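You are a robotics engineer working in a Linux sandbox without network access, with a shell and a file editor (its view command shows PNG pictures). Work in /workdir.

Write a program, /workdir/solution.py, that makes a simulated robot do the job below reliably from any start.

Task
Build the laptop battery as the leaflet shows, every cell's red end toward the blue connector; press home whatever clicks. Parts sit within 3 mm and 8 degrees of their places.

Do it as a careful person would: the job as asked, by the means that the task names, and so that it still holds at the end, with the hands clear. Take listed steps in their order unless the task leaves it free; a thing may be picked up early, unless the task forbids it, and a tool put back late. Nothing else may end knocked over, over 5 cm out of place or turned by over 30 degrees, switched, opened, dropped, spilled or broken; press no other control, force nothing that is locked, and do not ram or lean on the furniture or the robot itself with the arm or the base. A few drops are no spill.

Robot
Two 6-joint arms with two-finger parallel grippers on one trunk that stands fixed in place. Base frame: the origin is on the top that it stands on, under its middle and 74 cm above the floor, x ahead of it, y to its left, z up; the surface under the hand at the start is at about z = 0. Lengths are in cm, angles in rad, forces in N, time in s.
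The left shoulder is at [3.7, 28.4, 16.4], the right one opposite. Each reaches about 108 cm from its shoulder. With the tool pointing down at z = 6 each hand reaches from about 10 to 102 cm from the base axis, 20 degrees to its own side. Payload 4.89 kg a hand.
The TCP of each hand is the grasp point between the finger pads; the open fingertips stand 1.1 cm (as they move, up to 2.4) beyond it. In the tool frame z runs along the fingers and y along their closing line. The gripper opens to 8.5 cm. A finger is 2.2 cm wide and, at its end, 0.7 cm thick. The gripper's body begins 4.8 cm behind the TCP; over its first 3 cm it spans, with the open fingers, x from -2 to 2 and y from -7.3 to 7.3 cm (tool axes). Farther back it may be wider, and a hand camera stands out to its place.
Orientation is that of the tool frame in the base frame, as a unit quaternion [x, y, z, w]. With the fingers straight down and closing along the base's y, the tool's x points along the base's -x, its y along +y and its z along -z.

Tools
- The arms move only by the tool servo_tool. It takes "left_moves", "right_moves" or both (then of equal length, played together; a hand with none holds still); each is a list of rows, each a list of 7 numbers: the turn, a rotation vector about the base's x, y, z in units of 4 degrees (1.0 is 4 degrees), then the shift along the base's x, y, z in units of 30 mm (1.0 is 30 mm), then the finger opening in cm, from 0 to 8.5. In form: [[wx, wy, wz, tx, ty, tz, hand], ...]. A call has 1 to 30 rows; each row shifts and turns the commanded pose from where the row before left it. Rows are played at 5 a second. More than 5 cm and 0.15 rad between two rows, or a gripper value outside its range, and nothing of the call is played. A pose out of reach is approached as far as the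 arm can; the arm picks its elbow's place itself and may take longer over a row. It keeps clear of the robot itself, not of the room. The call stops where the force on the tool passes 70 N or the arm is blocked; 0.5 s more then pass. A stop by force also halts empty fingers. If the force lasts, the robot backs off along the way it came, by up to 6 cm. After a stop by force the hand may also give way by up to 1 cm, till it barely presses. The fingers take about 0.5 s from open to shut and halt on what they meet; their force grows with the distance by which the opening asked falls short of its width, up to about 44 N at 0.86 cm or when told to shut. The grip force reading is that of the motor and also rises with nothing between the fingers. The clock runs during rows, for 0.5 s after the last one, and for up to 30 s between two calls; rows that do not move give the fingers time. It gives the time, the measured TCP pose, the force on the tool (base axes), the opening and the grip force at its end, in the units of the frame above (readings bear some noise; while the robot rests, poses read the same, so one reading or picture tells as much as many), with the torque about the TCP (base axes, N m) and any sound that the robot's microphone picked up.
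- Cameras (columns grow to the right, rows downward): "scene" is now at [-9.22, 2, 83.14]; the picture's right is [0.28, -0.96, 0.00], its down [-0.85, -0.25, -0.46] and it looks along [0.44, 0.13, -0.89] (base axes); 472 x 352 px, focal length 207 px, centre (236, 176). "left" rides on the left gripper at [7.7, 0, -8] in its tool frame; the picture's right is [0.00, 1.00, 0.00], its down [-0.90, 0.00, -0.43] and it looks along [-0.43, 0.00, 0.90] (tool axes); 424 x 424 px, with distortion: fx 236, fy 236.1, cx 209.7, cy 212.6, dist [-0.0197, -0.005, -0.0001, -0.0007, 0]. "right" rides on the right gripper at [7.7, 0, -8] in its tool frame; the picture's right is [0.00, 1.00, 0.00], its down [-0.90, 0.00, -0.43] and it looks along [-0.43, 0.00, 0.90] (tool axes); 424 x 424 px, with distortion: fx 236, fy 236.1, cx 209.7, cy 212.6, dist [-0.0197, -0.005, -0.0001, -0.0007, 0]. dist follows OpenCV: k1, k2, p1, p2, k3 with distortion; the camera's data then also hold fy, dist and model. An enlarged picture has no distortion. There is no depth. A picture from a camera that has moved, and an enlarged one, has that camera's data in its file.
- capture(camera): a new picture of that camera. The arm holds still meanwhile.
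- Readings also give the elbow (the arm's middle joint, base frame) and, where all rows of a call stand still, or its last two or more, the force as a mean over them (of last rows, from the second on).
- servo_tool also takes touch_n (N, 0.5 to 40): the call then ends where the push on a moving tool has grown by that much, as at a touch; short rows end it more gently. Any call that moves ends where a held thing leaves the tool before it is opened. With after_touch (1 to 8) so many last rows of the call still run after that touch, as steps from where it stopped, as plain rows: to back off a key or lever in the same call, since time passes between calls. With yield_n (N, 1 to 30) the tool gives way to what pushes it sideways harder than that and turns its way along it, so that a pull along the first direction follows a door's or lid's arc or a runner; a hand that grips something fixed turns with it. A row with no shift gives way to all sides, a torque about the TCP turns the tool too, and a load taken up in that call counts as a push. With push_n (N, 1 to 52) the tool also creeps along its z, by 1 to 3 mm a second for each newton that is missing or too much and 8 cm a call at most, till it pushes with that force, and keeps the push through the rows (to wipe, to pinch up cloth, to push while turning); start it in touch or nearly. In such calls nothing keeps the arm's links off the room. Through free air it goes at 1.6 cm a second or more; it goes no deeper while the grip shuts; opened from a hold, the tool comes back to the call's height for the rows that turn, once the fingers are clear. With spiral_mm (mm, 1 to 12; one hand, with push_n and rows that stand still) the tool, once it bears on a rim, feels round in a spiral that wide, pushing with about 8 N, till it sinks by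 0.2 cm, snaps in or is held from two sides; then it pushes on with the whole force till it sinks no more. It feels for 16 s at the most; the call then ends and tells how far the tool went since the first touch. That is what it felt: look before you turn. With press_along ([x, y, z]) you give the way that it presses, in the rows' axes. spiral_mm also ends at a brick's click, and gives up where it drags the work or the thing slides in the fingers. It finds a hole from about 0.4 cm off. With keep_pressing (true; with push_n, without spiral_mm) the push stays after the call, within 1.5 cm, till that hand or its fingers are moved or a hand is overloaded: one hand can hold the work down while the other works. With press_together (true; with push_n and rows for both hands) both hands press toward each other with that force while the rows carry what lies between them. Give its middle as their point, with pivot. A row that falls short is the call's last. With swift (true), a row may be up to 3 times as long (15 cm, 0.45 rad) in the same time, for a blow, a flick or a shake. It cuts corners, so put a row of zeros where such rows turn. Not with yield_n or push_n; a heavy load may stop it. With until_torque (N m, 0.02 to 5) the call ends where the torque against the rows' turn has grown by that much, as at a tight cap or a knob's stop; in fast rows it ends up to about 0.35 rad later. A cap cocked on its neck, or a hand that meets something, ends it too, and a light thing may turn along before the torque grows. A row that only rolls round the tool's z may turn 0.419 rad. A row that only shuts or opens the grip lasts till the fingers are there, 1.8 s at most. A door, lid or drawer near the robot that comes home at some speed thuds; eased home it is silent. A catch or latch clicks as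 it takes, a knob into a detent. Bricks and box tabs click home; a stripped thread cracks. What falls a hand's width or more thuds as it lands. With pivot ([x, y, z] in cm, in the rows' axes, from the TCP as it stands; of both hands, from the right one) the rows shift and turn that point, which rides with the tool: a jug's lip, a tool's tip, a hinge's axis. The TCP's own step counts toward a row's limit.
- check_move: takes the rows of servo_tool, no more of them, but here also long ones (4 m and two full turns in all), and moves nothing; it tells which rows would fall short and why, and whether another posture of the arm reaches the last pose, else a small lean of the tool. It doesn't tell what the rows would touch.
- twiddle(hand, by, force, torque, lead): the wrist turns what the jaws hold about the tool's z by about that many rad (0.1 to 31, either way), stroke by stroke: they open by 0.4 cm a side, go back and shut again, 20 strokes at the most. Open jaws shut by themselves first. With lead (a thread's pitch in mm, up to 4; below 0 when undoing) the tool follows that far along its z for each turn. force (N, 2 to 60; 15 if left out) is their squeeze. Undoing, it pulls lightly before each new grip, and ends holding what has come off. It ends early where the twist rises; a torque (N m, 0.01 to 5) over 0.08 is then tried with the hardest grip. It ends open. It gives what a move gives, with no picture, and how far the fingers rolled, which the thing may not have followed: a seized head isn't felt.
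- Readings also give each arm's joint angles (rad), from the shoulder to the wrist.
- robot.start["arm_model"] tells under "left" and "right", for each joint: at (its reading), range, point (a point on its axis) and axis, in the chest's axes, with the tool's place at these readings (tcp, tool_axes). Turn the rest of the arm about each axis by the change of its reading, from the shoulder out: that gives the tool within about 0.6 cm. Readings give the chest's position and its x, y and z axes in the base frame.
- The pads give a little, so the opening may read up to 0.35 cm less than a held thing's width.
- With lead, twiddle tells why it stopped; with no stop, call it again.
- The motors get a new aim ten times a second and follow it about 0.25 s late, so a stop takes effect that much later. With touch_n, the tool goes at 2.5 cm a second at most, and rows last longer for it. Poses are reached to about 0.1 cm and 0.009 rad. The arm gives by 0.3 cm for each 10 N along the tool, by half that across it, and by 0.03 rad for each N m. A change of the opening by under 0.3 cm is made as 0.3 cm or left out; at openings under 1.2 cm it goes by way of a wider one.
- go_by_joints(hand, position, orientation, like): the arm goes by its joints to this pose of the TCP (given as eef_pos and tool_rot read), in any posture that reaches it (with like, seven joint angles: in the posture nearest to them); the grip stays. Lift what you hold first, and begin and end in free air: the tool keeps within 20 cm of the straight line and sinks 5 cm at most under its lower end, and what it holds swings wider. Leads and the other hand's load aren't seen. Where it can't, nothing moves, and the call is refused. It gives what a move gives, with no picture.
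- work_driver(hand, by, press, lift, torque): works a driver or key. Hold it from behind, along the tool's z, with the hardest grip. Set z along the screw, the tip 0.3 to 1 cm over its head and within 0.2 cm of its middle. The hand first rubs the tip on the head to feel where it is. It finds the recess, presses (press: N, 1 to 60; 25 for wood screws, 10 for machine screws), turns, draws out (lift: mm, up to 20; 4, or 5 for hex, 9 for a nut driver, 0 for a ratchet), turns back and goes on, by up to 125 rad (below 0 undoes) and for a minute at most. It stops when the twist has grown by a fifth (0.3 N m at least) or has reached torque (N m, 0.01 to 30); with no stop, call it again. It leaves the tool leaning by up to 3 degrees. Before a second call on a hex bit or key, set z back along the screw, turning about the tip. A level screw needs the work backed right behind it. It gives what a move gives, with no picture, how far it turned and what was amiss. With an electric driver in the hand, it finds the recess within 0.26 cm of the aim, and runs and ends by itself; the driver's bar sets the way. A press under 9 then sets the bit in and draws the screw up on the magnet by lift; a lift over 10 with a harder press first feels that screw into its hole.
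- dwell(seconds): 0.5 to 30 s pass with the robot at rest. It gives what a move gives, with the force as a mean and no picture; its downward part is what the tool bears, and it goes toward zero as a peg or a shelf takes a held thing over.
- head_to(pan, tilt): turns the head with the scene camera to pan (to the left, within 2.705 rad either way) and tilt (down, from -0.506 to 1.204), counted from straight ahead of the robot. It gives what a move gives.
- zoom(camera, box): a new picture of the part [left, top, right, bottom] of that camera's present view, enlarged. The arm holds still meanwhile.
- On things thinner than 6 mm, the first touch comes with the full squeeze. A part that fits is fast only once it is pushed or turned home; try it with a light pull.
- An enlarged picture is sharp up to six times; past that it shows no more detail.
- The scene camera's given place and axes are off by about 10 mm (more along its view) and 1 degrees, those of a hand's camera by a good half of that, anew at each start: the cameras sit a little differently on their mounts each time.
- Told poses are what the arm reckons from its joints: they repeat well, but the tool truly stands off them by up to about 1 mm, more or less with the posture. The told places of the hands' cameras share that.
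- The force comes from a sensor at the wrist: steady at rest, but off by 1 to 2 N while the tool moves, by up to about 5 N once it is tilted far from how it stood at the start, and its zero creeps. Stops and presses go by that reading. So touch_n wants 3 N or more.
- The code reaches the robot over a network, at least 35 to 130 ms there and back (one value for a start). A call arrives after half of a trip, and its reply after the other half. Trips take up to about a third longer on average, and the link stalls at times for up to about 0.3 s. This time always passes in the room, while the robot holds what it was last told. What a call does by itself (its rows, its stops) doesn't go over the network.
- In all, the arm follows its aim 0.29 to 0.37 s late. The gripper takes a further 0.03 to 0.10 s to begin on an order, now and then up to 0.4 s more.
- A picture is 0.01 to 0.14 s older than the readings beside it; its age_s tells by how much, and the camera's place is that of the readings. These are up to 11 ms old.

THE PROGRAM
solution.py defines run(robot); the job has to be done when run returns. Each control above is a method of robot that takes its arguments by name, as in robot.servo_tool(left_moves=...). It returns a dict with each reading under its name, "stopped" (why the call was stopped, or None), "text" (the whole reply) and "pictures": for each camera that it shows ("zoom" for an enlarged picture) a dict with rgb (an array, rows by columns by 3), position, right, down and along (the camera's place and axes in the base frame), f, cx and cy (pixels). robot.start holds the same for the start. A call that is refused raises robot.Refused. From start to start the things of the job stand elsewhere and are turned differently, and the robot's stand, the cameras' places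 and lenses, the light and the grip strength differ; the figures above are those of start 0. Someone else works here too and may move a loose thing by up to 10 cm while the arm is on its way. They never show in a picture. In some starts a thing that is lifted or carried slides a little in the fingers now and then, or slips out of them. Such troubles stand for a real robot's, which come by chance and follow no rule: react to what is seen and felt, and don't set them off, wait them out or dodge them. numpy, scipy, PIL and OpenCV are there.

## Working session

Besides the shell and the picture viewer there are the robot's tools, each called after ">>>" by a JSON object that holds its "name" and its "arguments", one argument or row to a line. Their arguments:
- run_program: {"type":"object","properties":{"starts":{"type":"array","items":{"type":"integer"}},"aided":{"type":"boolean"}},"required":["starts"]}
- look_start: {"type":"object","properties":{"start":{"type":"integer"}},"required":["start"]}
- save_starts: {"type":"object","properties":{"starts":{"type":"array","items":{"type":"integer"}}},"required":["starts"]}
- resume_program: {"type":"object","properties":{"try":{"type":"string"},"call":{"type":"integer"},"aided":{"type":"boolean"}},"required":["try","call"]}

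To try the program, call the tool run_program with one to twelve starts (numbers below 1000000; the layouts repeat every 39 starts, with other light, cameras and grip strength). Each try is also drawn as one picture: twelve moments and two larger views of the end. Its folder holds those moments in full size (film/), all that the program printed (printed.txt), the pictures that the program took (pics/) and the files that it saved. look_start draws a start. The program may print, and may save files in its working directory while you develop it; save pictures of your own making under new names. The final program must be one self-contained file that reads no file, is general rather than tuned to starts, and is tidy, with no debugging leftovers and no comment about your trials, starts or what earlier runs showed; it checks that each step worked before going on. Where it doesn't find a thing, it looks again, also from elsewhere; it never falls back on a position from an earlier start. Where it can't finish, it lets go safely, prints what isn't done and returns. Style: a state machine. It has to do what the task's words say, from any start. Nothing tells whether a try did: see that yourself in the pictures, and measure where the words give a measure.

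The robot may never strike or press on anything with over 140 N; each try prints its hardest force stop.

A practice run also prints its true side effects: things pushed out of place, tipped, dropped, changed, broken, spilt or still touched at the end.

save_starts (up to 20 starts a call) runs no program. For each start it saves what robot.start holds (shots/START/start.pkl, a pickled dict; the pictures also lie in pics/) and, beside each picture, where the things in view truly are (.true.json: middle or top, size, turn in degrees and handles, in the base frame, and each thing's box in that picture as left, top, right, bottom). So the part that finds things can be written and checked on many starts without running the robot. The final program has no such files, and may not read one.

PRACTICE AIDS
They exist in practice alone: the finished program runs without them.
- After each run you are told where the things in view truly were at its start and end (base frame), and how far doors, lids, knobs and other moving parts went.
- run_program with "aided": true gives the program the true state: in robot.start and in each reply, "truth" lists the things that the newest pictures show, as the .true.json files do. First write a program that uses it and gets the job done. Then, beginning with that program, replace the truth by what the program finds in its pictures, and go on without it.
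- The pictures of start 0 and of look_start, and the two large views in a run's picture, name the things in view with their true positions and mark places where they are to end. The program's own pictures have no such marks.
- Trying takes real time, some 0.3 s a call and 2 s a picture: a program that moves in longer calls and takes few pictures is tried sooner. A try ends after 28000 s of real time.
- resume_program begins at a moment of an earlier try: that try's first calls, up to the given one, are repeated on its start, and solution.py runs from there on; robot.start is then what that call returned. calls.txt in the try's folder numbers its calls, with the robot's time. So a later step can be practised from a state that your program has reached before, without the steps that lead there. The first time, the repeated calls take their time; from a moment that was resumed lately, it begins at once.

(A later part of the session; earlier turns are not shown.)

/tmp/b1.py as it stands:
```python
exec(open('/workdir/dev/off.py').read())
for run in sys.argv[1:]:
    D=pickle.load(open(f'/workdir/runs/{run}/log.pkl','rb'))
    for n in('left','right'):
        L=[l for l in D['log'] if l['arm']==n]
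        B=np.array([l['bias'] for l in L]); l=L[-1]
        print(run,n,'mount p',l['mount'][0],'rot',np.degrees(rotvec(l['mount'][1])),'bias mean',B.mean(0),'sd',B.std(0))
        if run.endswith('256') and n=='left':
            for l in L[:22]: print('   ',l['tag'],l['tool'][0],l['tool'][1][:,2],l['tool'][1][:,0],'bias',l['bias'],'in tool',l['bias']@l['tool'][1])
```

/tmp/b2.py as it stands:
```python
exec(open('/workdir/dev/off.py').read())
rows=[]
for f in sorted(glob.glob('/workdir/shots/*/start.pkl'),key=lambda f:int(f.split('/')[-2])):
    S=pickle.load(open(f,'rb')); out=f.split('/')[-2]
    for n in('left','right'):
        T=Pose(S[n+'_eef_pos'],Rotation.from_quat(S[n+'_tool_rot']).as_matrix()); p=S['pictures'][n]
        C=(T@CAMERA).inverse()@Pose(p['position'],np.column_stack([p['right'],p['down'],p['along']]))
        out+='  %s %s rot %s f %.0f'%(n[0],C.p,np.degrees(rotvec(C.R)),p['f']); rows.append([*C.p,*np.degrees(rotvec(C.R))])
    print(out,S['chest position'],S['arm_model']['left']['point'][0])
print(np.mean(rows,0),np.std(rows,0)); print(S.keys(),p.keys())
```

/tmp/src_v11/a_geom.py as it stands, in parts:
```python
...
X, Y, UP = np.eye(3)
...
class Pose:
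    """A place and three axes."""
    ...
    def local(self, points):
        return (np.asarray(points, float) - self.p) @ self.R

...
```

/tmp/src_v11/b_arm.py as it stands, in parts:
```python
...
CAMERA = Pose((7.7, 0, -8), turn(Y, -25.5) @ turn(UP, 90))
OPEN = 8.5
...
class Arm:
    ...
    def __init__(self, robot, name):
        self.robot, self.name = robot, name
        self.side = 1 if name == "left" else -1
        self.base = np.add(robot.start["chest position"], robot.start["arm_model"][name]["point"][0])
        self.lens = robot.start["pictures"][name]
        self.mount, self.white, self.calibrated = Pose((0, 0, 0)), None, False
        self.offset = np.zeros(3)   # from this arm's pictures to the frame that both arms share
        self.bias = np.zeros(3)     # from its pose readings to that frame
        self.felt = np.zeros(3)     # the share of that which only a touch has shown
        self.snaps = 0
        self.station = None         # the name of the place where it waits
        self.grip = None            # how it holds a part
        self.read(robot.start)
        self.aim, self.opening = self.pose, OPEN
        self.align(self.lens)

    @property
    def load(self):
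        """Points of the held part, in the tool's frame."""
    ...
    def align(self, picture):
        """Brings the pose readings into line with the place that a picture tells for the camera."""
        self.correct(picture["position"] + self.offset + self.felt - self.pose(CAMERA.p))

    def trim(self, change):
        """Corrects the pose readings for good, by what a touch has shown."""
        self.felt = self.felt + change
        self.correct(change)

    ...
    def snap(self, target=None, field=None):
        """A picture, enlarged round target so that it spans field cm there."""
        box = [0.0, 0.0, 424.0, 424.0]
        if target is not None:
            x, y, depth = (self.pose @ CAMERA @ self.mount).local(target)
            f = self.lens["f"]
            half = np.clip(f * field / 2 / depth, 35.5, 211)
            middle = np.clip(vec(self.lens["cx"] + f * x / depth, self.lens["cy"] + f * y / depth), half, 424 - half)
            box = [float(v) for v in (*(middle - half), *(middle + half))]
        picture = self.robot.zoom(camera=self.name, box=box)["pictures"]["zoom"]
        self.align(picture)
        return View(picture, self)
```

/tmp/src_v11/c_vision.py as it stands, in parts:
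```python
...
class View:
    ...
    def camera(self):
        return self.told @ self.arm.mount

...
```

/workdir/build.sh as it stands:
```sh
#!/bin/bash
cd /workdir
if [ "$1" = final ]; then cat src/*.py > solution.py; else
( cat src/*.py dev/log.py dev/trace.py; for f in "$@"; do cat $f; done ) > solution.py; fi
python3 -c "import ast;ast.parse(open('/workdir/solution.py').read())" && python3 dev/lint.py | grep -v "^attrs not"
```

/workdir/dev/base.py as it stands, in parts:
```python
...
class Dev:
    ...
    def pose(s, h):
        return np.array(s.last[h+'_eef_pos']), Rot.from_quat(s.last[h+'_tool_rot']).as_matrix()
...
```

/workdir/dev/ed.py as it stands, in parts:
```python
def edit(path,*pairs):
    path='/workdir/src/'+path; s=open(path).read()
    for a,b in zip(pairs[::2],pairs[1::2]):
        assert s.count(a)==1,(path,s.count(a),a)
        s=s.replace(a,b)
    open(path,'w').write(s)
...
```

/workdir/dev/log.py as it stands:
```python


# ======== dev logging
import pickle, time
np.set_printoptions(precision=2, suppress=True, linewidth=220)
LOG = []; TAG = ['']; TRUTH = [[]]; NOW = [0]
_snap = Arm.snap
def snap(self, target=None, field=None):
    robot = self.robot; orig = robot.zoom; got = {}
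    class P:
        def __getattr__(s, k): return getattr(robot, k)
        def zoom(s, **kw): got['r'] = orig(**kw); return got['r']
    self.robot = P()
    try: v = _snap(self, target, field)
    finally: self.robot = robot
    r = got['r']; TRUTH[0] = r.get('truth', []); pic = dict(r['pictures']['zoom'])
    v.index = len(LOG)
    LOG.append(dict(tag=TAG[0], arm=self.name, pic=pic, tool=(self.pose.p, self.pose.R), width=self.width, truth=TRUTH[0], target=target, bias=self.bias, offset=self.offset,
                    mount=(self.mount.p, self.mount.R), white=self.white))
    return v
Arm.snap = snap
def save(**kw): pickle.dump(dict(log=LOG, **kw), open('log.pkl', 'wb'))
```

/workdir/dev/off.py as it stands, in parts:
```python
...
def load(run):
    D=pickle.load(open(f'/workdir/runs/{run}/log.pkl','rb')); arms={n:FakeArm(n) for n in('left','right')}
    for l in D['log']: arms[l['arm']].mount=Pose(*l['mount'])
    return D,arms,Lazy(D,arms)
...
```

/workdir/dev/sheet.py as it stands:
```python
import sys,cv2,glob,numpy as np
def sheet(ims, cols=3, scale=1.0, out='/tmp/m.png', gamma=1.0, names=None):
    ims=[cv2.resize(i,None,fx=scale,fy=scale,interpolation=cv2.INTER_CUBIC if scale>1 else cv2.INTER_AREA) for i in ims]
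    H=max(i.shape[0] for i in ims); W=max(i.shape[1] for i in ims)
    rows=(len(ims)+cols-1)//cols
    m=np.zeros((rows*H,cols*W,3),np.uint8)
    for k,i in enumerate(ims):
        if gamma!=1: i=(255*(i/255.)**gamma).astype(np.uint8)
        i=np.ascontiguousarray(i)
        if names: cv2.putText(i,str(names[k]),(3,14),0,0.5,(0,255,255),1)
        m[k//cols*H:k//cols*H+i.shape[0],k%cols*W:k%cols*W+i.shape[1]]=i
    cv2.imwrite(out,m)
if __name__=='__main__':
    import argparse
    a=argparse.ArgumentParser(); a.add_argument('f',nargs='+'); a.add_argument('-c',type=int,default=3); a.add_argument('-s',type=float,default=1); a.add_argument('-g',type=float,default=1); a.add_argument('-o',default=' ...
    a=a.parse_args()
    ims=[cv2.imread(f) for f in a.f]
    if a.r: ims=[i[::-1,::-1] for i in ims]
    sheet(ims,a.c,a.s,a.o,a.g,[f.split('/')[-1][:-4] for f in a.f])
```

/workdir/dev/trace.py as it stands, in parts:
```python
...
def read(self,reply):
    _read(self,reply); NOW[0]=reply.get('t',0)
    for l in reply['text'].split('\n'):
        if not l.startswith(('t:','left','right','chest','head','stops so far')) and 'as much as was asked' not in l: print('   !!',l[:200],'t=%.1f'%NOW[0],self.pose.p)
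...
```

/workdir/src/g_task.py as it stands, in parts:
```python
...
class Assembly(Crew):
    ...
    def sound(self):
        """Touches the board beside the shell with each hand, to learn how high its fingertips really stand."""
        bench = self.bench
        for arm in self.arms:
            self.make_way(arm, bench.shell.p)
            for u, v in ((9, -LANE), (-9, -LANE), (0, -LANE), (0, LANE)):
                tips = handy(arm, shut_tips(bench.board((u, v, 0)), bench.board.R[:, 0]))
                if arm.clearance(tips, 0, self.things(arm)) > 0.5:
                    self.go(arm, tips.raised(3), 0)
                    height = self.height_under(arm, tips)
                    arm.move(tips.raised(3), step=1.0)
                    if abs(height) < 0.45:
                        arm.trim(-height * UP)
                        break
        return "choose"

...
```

```bash
cd /workdir && python3 /tmp/b2.py | tail -22 | cut -c1-150; cat > /tmp/b3.py <<'EOF'
exec(open('/workdir/dev/off.py').read())
ims=[pickle.load(open(f'/workdir/shots/{s}/start.pkl','rb'))['pictures'][n]['rgb'][:,:,::-1] for s,n in((256,'left'),(256,'right'),(390,'left'))]
sheet(ims,3,1.0)
print(pickle.load(open(f'/workdir/shots/256/start.pkl','rb'))['text'][:1500])
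EOF
python3 /tmp/b3.py; python3 /tmp/b1.py 059_start248 059_start249 059_start250 059_start252 059_start253 059_start254 059_start257 059_start258 059_start259 | cut -c1-80
```

```text
256  l [0.02 0.02 0.7 ] rot [ 0.06 -0.05  0.05] f 236  r [-0.08 -0.03  0.05] rot [ 0.01  0.01 -0.03] f 236 [-0.01, -0.0, 16.4] [6.0, 42.0, 0.0]
390  l [-0.05  0.01 -0.02] rot [ 0.04 -0.06  0.05] f 236  r [ 0.05 -0.06 -0.01] rot [ 0.04 -0.04  0.06] f 236 [0.01, 0.0, 16.39] [6.0, 42.0, 0.0]
391  l [-0.03  0.01 -0.03] rot [-0.06 -0.05  0.03] f 236  r [ 0.   -0.05 -0.  ] rot [-0.04 -0.03  0.04] f 236 [0.01, 0.0, 16.41] [6.0, 42.0, 0.0]
392  l [-0.01  0.08 -0.01] rot [ 0.1  -0.01  0.  ] f 236  r [-0.09 -0.06  0.03] rot [0.1  0.07 0.01] f 236 [-0.01, 0.01, 16.41] [6.0, 42.0, 0.0]
393  l [ 0.06  0.05 -0.06] rot [ 0.01 -0.01 -0.01] f 236  r [0.01 0.07 0.11] rot [-0.06 -0.   -0.04] f 236 [-0.01, -0.0, 16.4] [6.0, 42.0, 0.0]
394  l [-0.03  0.05 -0.02] rot [0.1  0.08 0.1 ] f 236  r [-0.08 -0.1   0.01] rot [0.11 0.05 0.16] f 236 [-0.01, -0.0, 16.42] [6.0, 42.0, 0.0]
395  l [-0.01  0.04 -0.04] rot [-0.15  0.    0.01] f 236  r [-0.07 -0.12  0.01] rot [-0.11  0.   -0.01] f 236 [0.01, -0.02, 16.4] [6.0, 42.0, 0.0]
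396  l [-0.03 -0.01 -0.04] rot [-0.05  0.06 -0.01] f 236  r [ 0.11 -0.02  0.06] rot [0.01 0.04 0.02] f 236 [0.01, -0.0, 16.39] [6.0, 42.0, 0.0]
397  l [-0.07  0.05 -0.02] rot [0.12 0.13 0.03] f 236  r [-0.02 -0.11 -0.01] rot [ 0.13  0.13 -0.03] f 236 [-0.02, -0.0, 16.41] [6.0, 42.0, 0.0]
398  l [ 0.03  0.01 -0.03] rot [-0.07 -0.06  0.05] f 236  r [0.07 0.06 0.06] rot [-0.13 -0.02 -0.02] f 236 [-0.01, -0.02, 16.39] [6.0, 42.0, 0.0]
399  l [0.   0.06 0.01] rot [ 0.   -0.12 -0.03] f 236  r [-0.03 -0.03 -0.01] rot [ 0.   -0.07  0.04] f 236 [0.0, -0.01, 16.38] [6.0, 42.0, 0.0]
400  l [ 0.06  0.02 -0.04] rot [-0.01 -0.04  0.08] f 236  r [0.04 0.03 0.12] rot [-0.07 -0.04  0.05] f 236 [0.0, -0.0, 16.4] [6.0, 42.0, 0.0]
401  l [0.03 0.04 0.72] rot [ 0.11  0.03 -0.03] f 236  r [-0.04  0.03  0.1 ] rot [ 0.02 -0.01 -0.04] f 236 [-0.01, 0.0, 16.4] [6.0, 42.0, 0.0]
402  l [-0.01  0.03 -0.01] rot [-0.01  0.14 -0.  ] f 236  r [-0.07  0.03  0.07] rot [-0.05  0.1   0.02] f 236 [-0.01, -0.01, 16.4] [6.0, 42.0, 0.0]
403  l [ 0.   -0.01 -0.02] rot [-0.04 -0.02  0.02] f 236  r [ 0.05 -0.02  0.05] rot [-0.05 -0.02  0.03] f 236 [-0.01, -0.0, 16.4] [6.0, 42.0, 0.0]
404  l [-0.04  0.02 -0.04] rot [ 0.03 -0.06  0.08] f 236  r [ 0.11 -0.02  0.02] rot [ 0.   -0.08  0.06] f 236 [-0.0, 0.02, 16.4] [6.0, 42.0, 0.0]
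405  l [ 0.06  0.03 -0.01] rot [0.15 0.04 0.03] f 236  r [-0.07  0.04  0.06] rot [ 0.08  0.01 -0.03] f 236 [0.0, -0.0, 16.4] [6.0, 42.0, 0.0]
406  l [ 0.01 -0.01 -0.05] rot [ 0.01 -0.02  0.  ] f 236  r [ 0.1  -0.02  0.01] rot [0.02 0.03 0.05] f 236 [-0.0, -0.0, 16.41] [6.0, 42.0, 0.0]
407  l [ 0.02 -0.01 -0.03] rot [-0.04 -0.12  0.02] f 236  r [0.08 0.01 0.04] rot [-0.04 -0.07  0.05] f 236 [0.01, -0.0, 16.4] [6.0, 42.0, 0.0]
408  l [0.04 0.04 0.  ] rot [-0.06  0.09  0.05] f 236  r [-0.09  0.03  0.07] rot [ 0.06  0.09 -0.07] f 236 [0.0, -0.02, 16.39] [6.0, 42.0, 0.0]
[-0.    0.01  0.03 -0.   -0.02  0.02] [0.05 0.05 0.12 0.07 0.06 0.05]
dict_keys(['stopped', 'text', 't', 'left_eef_pos', 'left_tool_rot', 'left_wrist_force', 'left_torque', 'left_gripper_width', 'left_grip_force', 'left_
t: 0.0
left_eef_pos: [52.3, 20.34, 35.04]
left_tool_rot: [0.0, 1.0, 0.0, 0.0]
left_wrist_force: [-0.1, -0.2, -0.1]
left_torque: [0.03, -0.01, -0.01]
left_gripper_width: 8.52
left_grip_force: 0.1
left_joint angles: [0.173, 0.003, 0.0, 1.559, 1.56, 1.571, 0.171]
left_elbow: [6.01, 41.31, 58.88]
right_eef_pos: [64.18, -28.27, 31.59]
right_tool_rot: [0.001, 1.0, 0.0, 0.0]
right_wrist_force: [0.1, -0.2, 0.0]
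right_torque: [0.03, 0.01, 0.0]
right_gripper_width: 8.52
right_grip_force: 0.2
right_joint angles: [0.005, 0.216, 0.0, 1.408, 1.625, 1.571, 0.007]
right_elbow: [15.11, -41.29, 57.9]
chest position: [-0.01, -0.0, 16.4]
chest axes: [[1.0, -0.0002, 0.0], [0.0002, 1.0, 0.0], [0.0, 0.0, 1.0]]
head pan, tilt: [0.098, 1.15]
059_start248 left mount p [ 0.55 -0.11 -0.77] rot [ 0.51 -0.63 -0.47] bias mean 
059_start248 right mount p [-0.12 -0.26 -0.38] rot [-0.79  0.53 -0.18] bias mean
059_start249 left mount p [-0.51 -0.21  0.2 ] rot [0.42 0.68 0.04] bias mean [0.
059_start249 right mount p [-0.69  0.52  0.47] rot [ 0.08  0.18 -0.23] bias mean
059_start250 left mount p [ 0.23 -0.17 -0.11] rot [ 0.68  0.53 -0.76] bias mean 
059_start250 right mount p [-0.68  0.02 -0.16] rot [ 0.09  0.01 -0.69] bias mean
059_start252 left mount p [-0.52  0.26 -0.26] rot [-0.33  0.21  0.46] bias mean 
059_start252 right mount p [-0.28  0.32  0.97] rot [ 0.55 -0.01  0.44] bias mean
059_start253 left mount p [0.19 0.25 0.18] rot [ 0.26 -0.19  0.44] bias mean [0.
059_start253 right mount p [ 0.11  0.24 -1.05] rot [ 0.34  0.21 -0.22] bias mean
059_start254 left mount p [-0.22  0.07 -1.06] rot [-0.37  0.1   0.21] bias mean 
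059_start254 right mount p [-0.29  0.09  0.46] rot [-0.02  0.08 -0.2 ] bias mean
059_start257 left mount p [-0.16 -0.46  0.57] rot [0.3  0.32 0.12] bias mean [ 0
059_start257 right mount p [0.1  0.38 0.41] rot [0.32 0.97 0.16] bias mean [0.04
059_start258 left mount p [ 0.2  -0.21  0.01] rot [ 0.21  0.69 -0.03] bias mean 
059_start258 right mount p [-0.01 -0.26  0.26] rot [-0.13  0.32 -0.16] bias mean
059_start259 left mount p [-0.22  0.06  0.72] rot [-0.15 -0.91 -0.1 ] bias mean 
059_start259 right mount p [ 0.09 -0.29  1.15] rot [ 0.25 -0.03  0.36] bias mean
```

View /tmp/m.png

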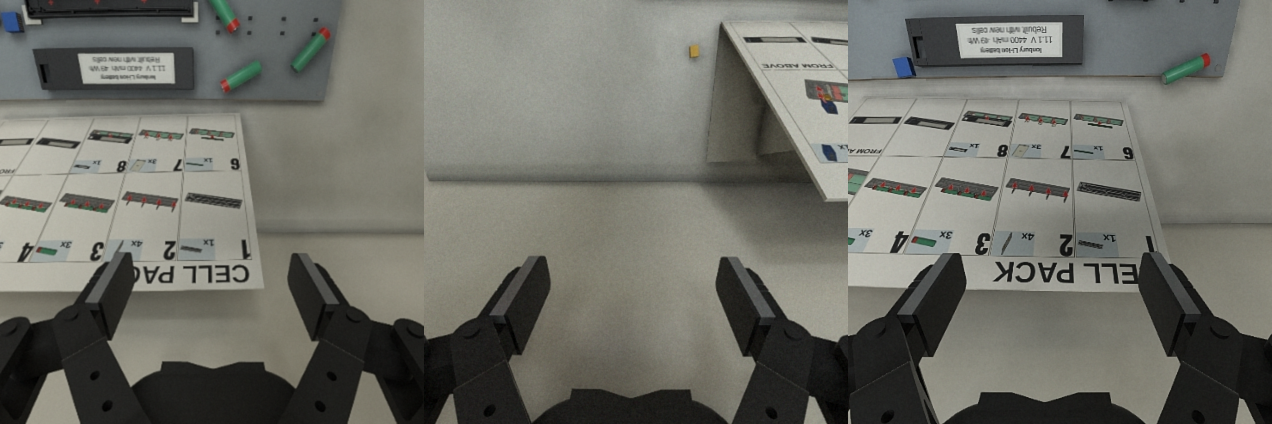

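```bash
cd /workdir && cat > /tmp/e3.py <<'EOF'
exec(open('/workdir/dev/ed.py').read())
edit('b_arm.py',
'''        self.aim, self.opening = self.pose, OPEN
        self.align(self.lens)
''','''        self.aim, self.opening = self.pose, OPEN
        told = (self.pose @ CAMERA).local(self.lens["position"])
        self.camera = CAMERA @ Pose(told * (np.abs(told) > 0.25))   # its told place on the hand, but for the readings' noise
        self.align(self.lens)
''',
'self.felt - self.pose(CAMERA.p))','self.felt - self.pose(self.camera.p))',
'(self.pose @ CAMERA @ self.mount).local(target)','(self.pose @ self.camera @ self.mount).local(target)')
edit('g_task.py',
'''                    if abs(height) < 0.45:
                        arm.trim(-height * UP)
                        break
''','''                    if height < 0.45:
                        arm.trim(-height * UP)
                    if abs(height) < 0.45:
                        break
''')
EOF
python3 /tmp/e3.py; ./build.sh; grep -n "standing\|straighten\|under the\|FINAL [0-3] \|^\[examine.*\(fuse\|connector\|protect\|upper\)" runs/059_start251/trace.txt | cut -c1-190;  sed -n '/upper shell \[/,$p' runs/059_start251/trace.txt | cut -c1-190 | head -40; for r in runs/059_*; do echo $r $(grep "under the cover" $r/trace.txt | cut -c20-250); sed -n '/upper shell \[/,$p' $r/trace.txt | grep "feel (8" | sed 's/.*in shell//' | tr '\n' ' '; echo; done
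```

```text
unused globals []
attrs never used []
lines 2608 longest 145
93:   standing act plate v[60] #121 sup 0.73 [29.63 16.69  2.13] y-90.2 t0.4 R2[ 0.01 -0.    1.  ] T[29.6, 16.6, 2.1] y-90 t0
95:   standing act plate v[61] #130 sup 0.80 [29.63  9.9   2.13] y-90.0 t1.3 R2[-0.02 -0.    1.  ] T[29.6, 9.8, 2.1] y-90 t0
97:   standing act plate v[62] #139 sup 0.79 [29.65  3.04  2.15] y-90.0 t0.1 R2[-0. -0.  1.] T[29.6, 3.0, 2.1] y-90 t0
99:   standing act plate v[63] #148 sup 0.78 [29.64 -3.87  2.14] y-89.9 t0.3 R2[-0. -0.  1.] T[29.6, -3.9, 2.1] y-90 t0
209:   standing act plate v[100] #338 sup 0.77 [29.68 -3.85  2.15] y-90.3 t3.2 R2[-0.06 -0.    1.  ] T[29.6, -4.0, 2.1] y-90 t0
210:[examine] t=637 call=492 thermal fuse [10.88 -1.59]
221:[examine] t=675 call=519 thermal fuse [10.88 -1.59]
232:[examine] t=713 call=546 thermal fuse [10.88 -1.59]
252:[examine] t=763 call=584 connector [10.88  0.64]
265:[examine] t=806 call=617 connector [10.88  0.64]
277:[examine] t=840 call=642 connector [10.88  0.64]
300:   standing act plate v[135] #437 sup 0.82 [29.66  9.89  2.13] y-89.6 t0.3 R2[ 0. -0.  1.] T[29.7, 9.8, 2.1] y-90 t0
302:   standing act plate v[136] #446 sup 0.79 [29.67  2.97  2.13] y-90.0 t0.5 R2[ 0.01 -0.    1.  ] T[29.6, 2.9, 2.1] y-90 t0
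303:[examine] t=906 call=695 protection board [-0.89  2.37]
397:   standing act plate v[166] #568 sup 0.88 [29.51 16.99  2.1 ] y-89.9 t12.5 R2[0.22 0.   0.98] T[29.5, 16.9, 2.1] y-90 t14
398:[straighten] t=1150 call=901 
403:   standing act plate v[169] #578 sup 0.79 [29.52 16.77  2.1 ] y-89.4 t1.1 R2[-0.02 -0.    1.  ] T[29.5, 16.7, 2.1] y-90 t0
405:   standing act plate v[170] #587 sup 0.90 [29.52  9.99  2.1 ] y-88.4 t2.5 R2[-0.04  0.    1.  ] T[29.5, 9.9, 2.1] y-89 t0
407:   standing act plate v[171] #596 sup 0.86 [29.53  3.14  2.1 ] y-88.3 t0.6 R2[0.01 0.   1.  ] T[29.5, 3.1, 2.1] y-89 t0
409:   standing act plate v[172] #605 sup 0.87 [29.56 -3.74  2.11] y-88.0 t0.9 R2[ 0.02 -0.    1.  ] T[29.5, -3.8, 2.1] y-88 t0
412:[examine] t=1178 call=930 upper shell [ 0.02 -0.04]
437:   under the cover: [3, 5, 7, 10, 11, 16] before (array([-0.01, -0.06,  0.05]), 0.0, 0) after None
438:   FINAL 0 contact plate [ 0.08 -0.05  0.  ] 0.0 0
439:   FINAL 1 contact plate [ 0.01 -0.05  0.  ] 1.0 0
440:   FINAL 2 contact plate [-0.05 -0.05  0.  ] 1.0 0
441:   FINAL 3 contact plate [ 0.1  -0.05  0.  ] 0.0 8
[examine] t=1178 call=930 upper shell [ 0.02 -0.04]
   recognise per shell v[174, 175] #633 sup 0.86 [39.53  5.58  1.86] y-89.9 t0.0 R2[-0.  0.  1.] 
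   take_in v174 {'board': -1}
   plan right fit cost 0.0 open 7.00 roll 48 z[ 0.  0. -1.] 1.0s
[pick] t=1182 call=937 
   #634 per shell v[176] sup 0.84 [39.54  5.58  1.85] y-89.9 t0.0 d[ 0.  0. -0.] w[-0.  0. -0.] T[39.5, 5.5, 1.8] y-90 t0
   take w 5.59 (5.60) F [-1.   0.7  0.6]
[insert] t=1198 call=946 
   #660 per shell v[177] sup 0.93 [29.87  5.64  5.9 ] y-89.7 t0.2 d[-0.02  0.    0.04] w[-0.   0.1 -0.3] T[29.9, 5.6, 5.9] y-90 t0
   #661 per shell v[177] sup 0.94 [29.87  5.65  5.87] y-89.7 t0.2 d[-0.02 -0.    0.07] w[-0.   0.1 -0.3] T[29.9, 5.6, 5.9] y-90 t0
   HOLD per shell truth-expected (tool axes) [ 0.03 -0.04  0.05] tilt 0; taken [ 0.01 -0.    0.02]
   feel (5,) free left [ 0.07  0.01 -0.05] F [-0.7 -0.1 -1.5] w 5.59  in shell [-0.01  0.08  1.95] turn [ 0.08 -0.24 -0.06]
   feel (8,) touch left [ 0.01 -0.04  0.52] F [-0.7  0.2  0.9] w 5.59  in shell [0.04 0.02 0.1 ] turn [ 0.16 -0.32 -0.14]
[press] t=1216 call=959 
   feel (5,) touch left [-0.03  0.02  0.76] F [-0.2  0.3  0.2] w 0.0 
   !! heard: snap t=1225.7 [29.74  5.62  5.96]
      pushing F [-2.9 -3.3 26.7] pose [29.74  5.62  5.96] aim [29.64  5.57  4.89]
   push snaps 1 F [-0.2  0.4 -0.8] dz -0.05
   feel (5,) touch left [-0.02 -0.04  0.65] F [0.  0.2 0.2] w 0.0 
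   feel (5,) touch left [0.04 0.02 0.64] F [-0.1  0.3  0.5] w 0.0 
   feel (5,) touch left [0.02 0.01 0.65] F [-0.3 -0.4  0.6] w 0.0 
   heights [-0.05 -0.06 -0.05] snapped True
[check] t=1246 call=979 
[leave] t=1246 call=979 
The battery is built.
   under the cover: [3, 5, 7, 10, 11, 16] before (array([-0.01, -0.06,  0.05]), 0.0, 0) after None
   FINAL 0 contact plate [ 0.08 -0.05  0.  ] 0.0 0
   FINAL 1 contact plate [ 0.01 -0.05  0.  ] 1.0 0
   FINAL 2 contact plate [-0.05 -0.05  0.  ] 1.0 0
   FINAL 3 contact plate [ 0.1  -0.05  0.  ] 0.0 8
   FINAL 4 cell [ 0.04 -0.05  0.  ] 0.0 0
   FINAL 5 cell [-0.11 -0.05  0.  ] 0.0 0
   FINAL 6 cell [-0.08 -0.05  0.  ] -1.0 22
   FINAL 7 cell [-0.06 -0.05  0.  ] 0.0 0
   FINAL 8 cell [ 0.08 -0.05  0.  ] 0.0 45
   FINAL 9 cell [ 0.03 -0.05  0.  ] 0.0 0
   FINAL 10 thermal fuse [-0.08 -0.01  0.  ] 0.0 0
   FINAL 11 connector [-0.08 -0.04  0.  ] 0.0 0
   FINAL 12 protection board [-0.01 -0.06  0.05] 0.0 0
   FINAL 13 cell clamp [-0.03 -0.05 -0.03] 0.0 0
runs/059_start248 [0, 1, 2, 3, 4, 5, 6, 7, 9, 10, 11, 12, 13, 14, 15, 16] before None after (array([-0.01, 0.03, -0.05]), 0.0, 0)
 [-0.03  0.02  0.11] turn [ 0.    0.   -0.32] 
runs/059_start249 [3, 4, 5, 7, 8, 10, 11, 13, 14, 15, 16] before (array([-0.01, 0.04, -0.05]), 0.0, 0) after None
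 [-0.05 -0.02  0.93] turn [ 0.24  0.08 -0.37]  [-0.05  0.02  0.97] turn [-0.73  0.24  0.12]  [-0.02  0.09  1.01] turn [-0.32 -0.32  0.12]  [-0.1   0.05  0.59] turn [-0.24  0.08  0.12]  [-0.01  0.03  0.68] turn [ 0.32 -0.16  0.03]  [-0.09 -0.09  1.24] turn [ 1.05 -0.4  -0.05]  [-0.09  0.04  0.63] turn [ 0.24  0.41 -0.21]  [0.03 0.05 0.2 ] turn [-0.73 -0.24  0.12] 
runs/059_start250 [3, 6, 10, 11, 16] before (array([-0.01, -0.06, 0.05]), 0.0, 0) after None
 [-0.1   0.06  0.91] turn [-0.    0.49  0.04]  [-0.01 -0.01  0.1 ] turn [ 0.   -0.16  0.04] 
runs/059_start251 [3, 5, 7, 10, 11, 16] before (array([-0.01, -0.06, 0.05]), 0.0, 0) after None
 [0.04 0.02 0.1 ] turn [ 0.16 -0.32 -0.14] 
runs/059_start252 [3, 6, 9, 10, 11, 13, 14, 15, 16] before (array([-0.01, 0.03, 0.05]), 0.0, 0) after None
 [-0.02 -0.03  1.12] turn [ 0.32 -0.49 -0.2 ]  [-0.04 -0.05  1.13] turn [ 0.16  0.   -0.2 ]  [-0.04  0.07  0.23] turn [-0.16  0.32  0.29] 
runs/059_start253 [3, 5, 7, 8, 10, 11, 16] before (array([0.08, 0.04, 0.05]), 0.0, 0) after None
 [0.04 0.09 0.55] turn [0.89 0.41 0.25]  [-0.1  -0.01  0.69] turn [-0.16 -0.16 -0.23]  [-0.02  0.07  1.  ] turn [-0.49  0.32  0.33]  [-0.02 -0.02  0.17] turn [ 0.16 -0.16  0.09] 
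runs/059_start254 [3, 4, 5, 6, 7, 8, 9, 10, 11, 12, 16] before (array([-0.01, 0.03, 0.05]), 0.0, 0) after (array([-0.01, -0.06, -0.05]), 0.0, 0)
 [-0.04  0.08  0.89] turn [0.41 0.24 0.16]  [-0.03  0.02  1.01] turn [-0.32 -0.32 -0.32]  [-0.08  0.09  0.87] turn [ 0.32  0.49 -0.08]  [-0.15  0.02  0.87] turn [ 0.49  0.16 -0.08]  [ 0.04 -0.02  0.09] turn [-0.16  0.   -0.08] 
runs/059_start255 [3, 4, 5, 6, 7, 8, 9, 10, 11, 12, 13, 16] before (array([ 0.08, -0.06, 0.05]), 0.0, 0) after (array([ 0.08, -0.06, -0.05]), 0.0, 0)
 [-0.08  0.03  0.64] turn [0.97 0.   0.04]  [-0.05  0.07  1.04] turn [-0.49 -0.32  0.12]  [-0.05  0.08  0.14] turn [-0.16 -0.   -0.04] 
runs/059_start256 [0, 1, 2, 3] before None after None

runs/059_start257 [3, 4, 5, 7, 8, 10, 11, 13, 14, 15, 16] before (array([ 0.08, -0.06, 0.05]), 0.0, 0) after None
 [-0.03  0.    0.59] turn [-0.73  0.24  0.05]  [-0.05  0.    0.56] turn [0.   0.   0.05]  [-0.08 -0.    0.57] turn [-0.08 -0.24 -0.04]  [-0.12  0.04  0.15] turn [0.81 0.32 0.05] 
runs/059_start258 [3, 5, 9, 10, 11, 13, 14, 15, 16] before (array([-0.01, -0.06, -0.05]), 0.0, 0) after None
 [-0.07  0.06  0.17] turn [ 0.   -0.16 -0.07] 
runs/059_start259 [1, 2, 3, 4, 5, 6, 10, 11, 13, 14, 15, 16] before (array([-0.01, 0.04, -0.05]), 0.0, 0) after None
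 [-0.07  0.09  0.99] turn [-0.08 -0.41 -0.1 ]  [-0.07  0.05  1.06] turn [0.   0.   0.38]  [0.01 0.06 0.11] turn [ 0.   -0.16 -0.1 ] 
```

```bash
cd /workdir; ls; cat build.sh; wc -l src/*.py; ls runs | tail -15
```

```text
build.sh
dev
pics
runs
shots
solution.py
src
start0
#!/bin/bash
cd /workdir
if [ "$1" = final ]; then cat src/*.py > solution.py; else
( cat src/*.py dev/log.py dev/trace.py; for f in "$@"; do cat $f; done ) > solution.py; fi
python3 -c "import ast;ast.parse(open('/workdir/solution.py').read())" && python3 dev/lint.py | grep -v "^attrs not"
   137 src/a_geom.py
   334 src/b_arm.py
   213 src/c_vision.py
   175 src/d_shell.py
   657 src/e_parts.py
   180 src/f_bench.py
   912 src/g_task.py
  2608 total
058_start245
058_start246
058_start247
059_start248
059_start249
059_start250
059_start251
059_start252
059_start253
059_start254
059_start255
059_start256
059_start257
059_start258
059_start259
```

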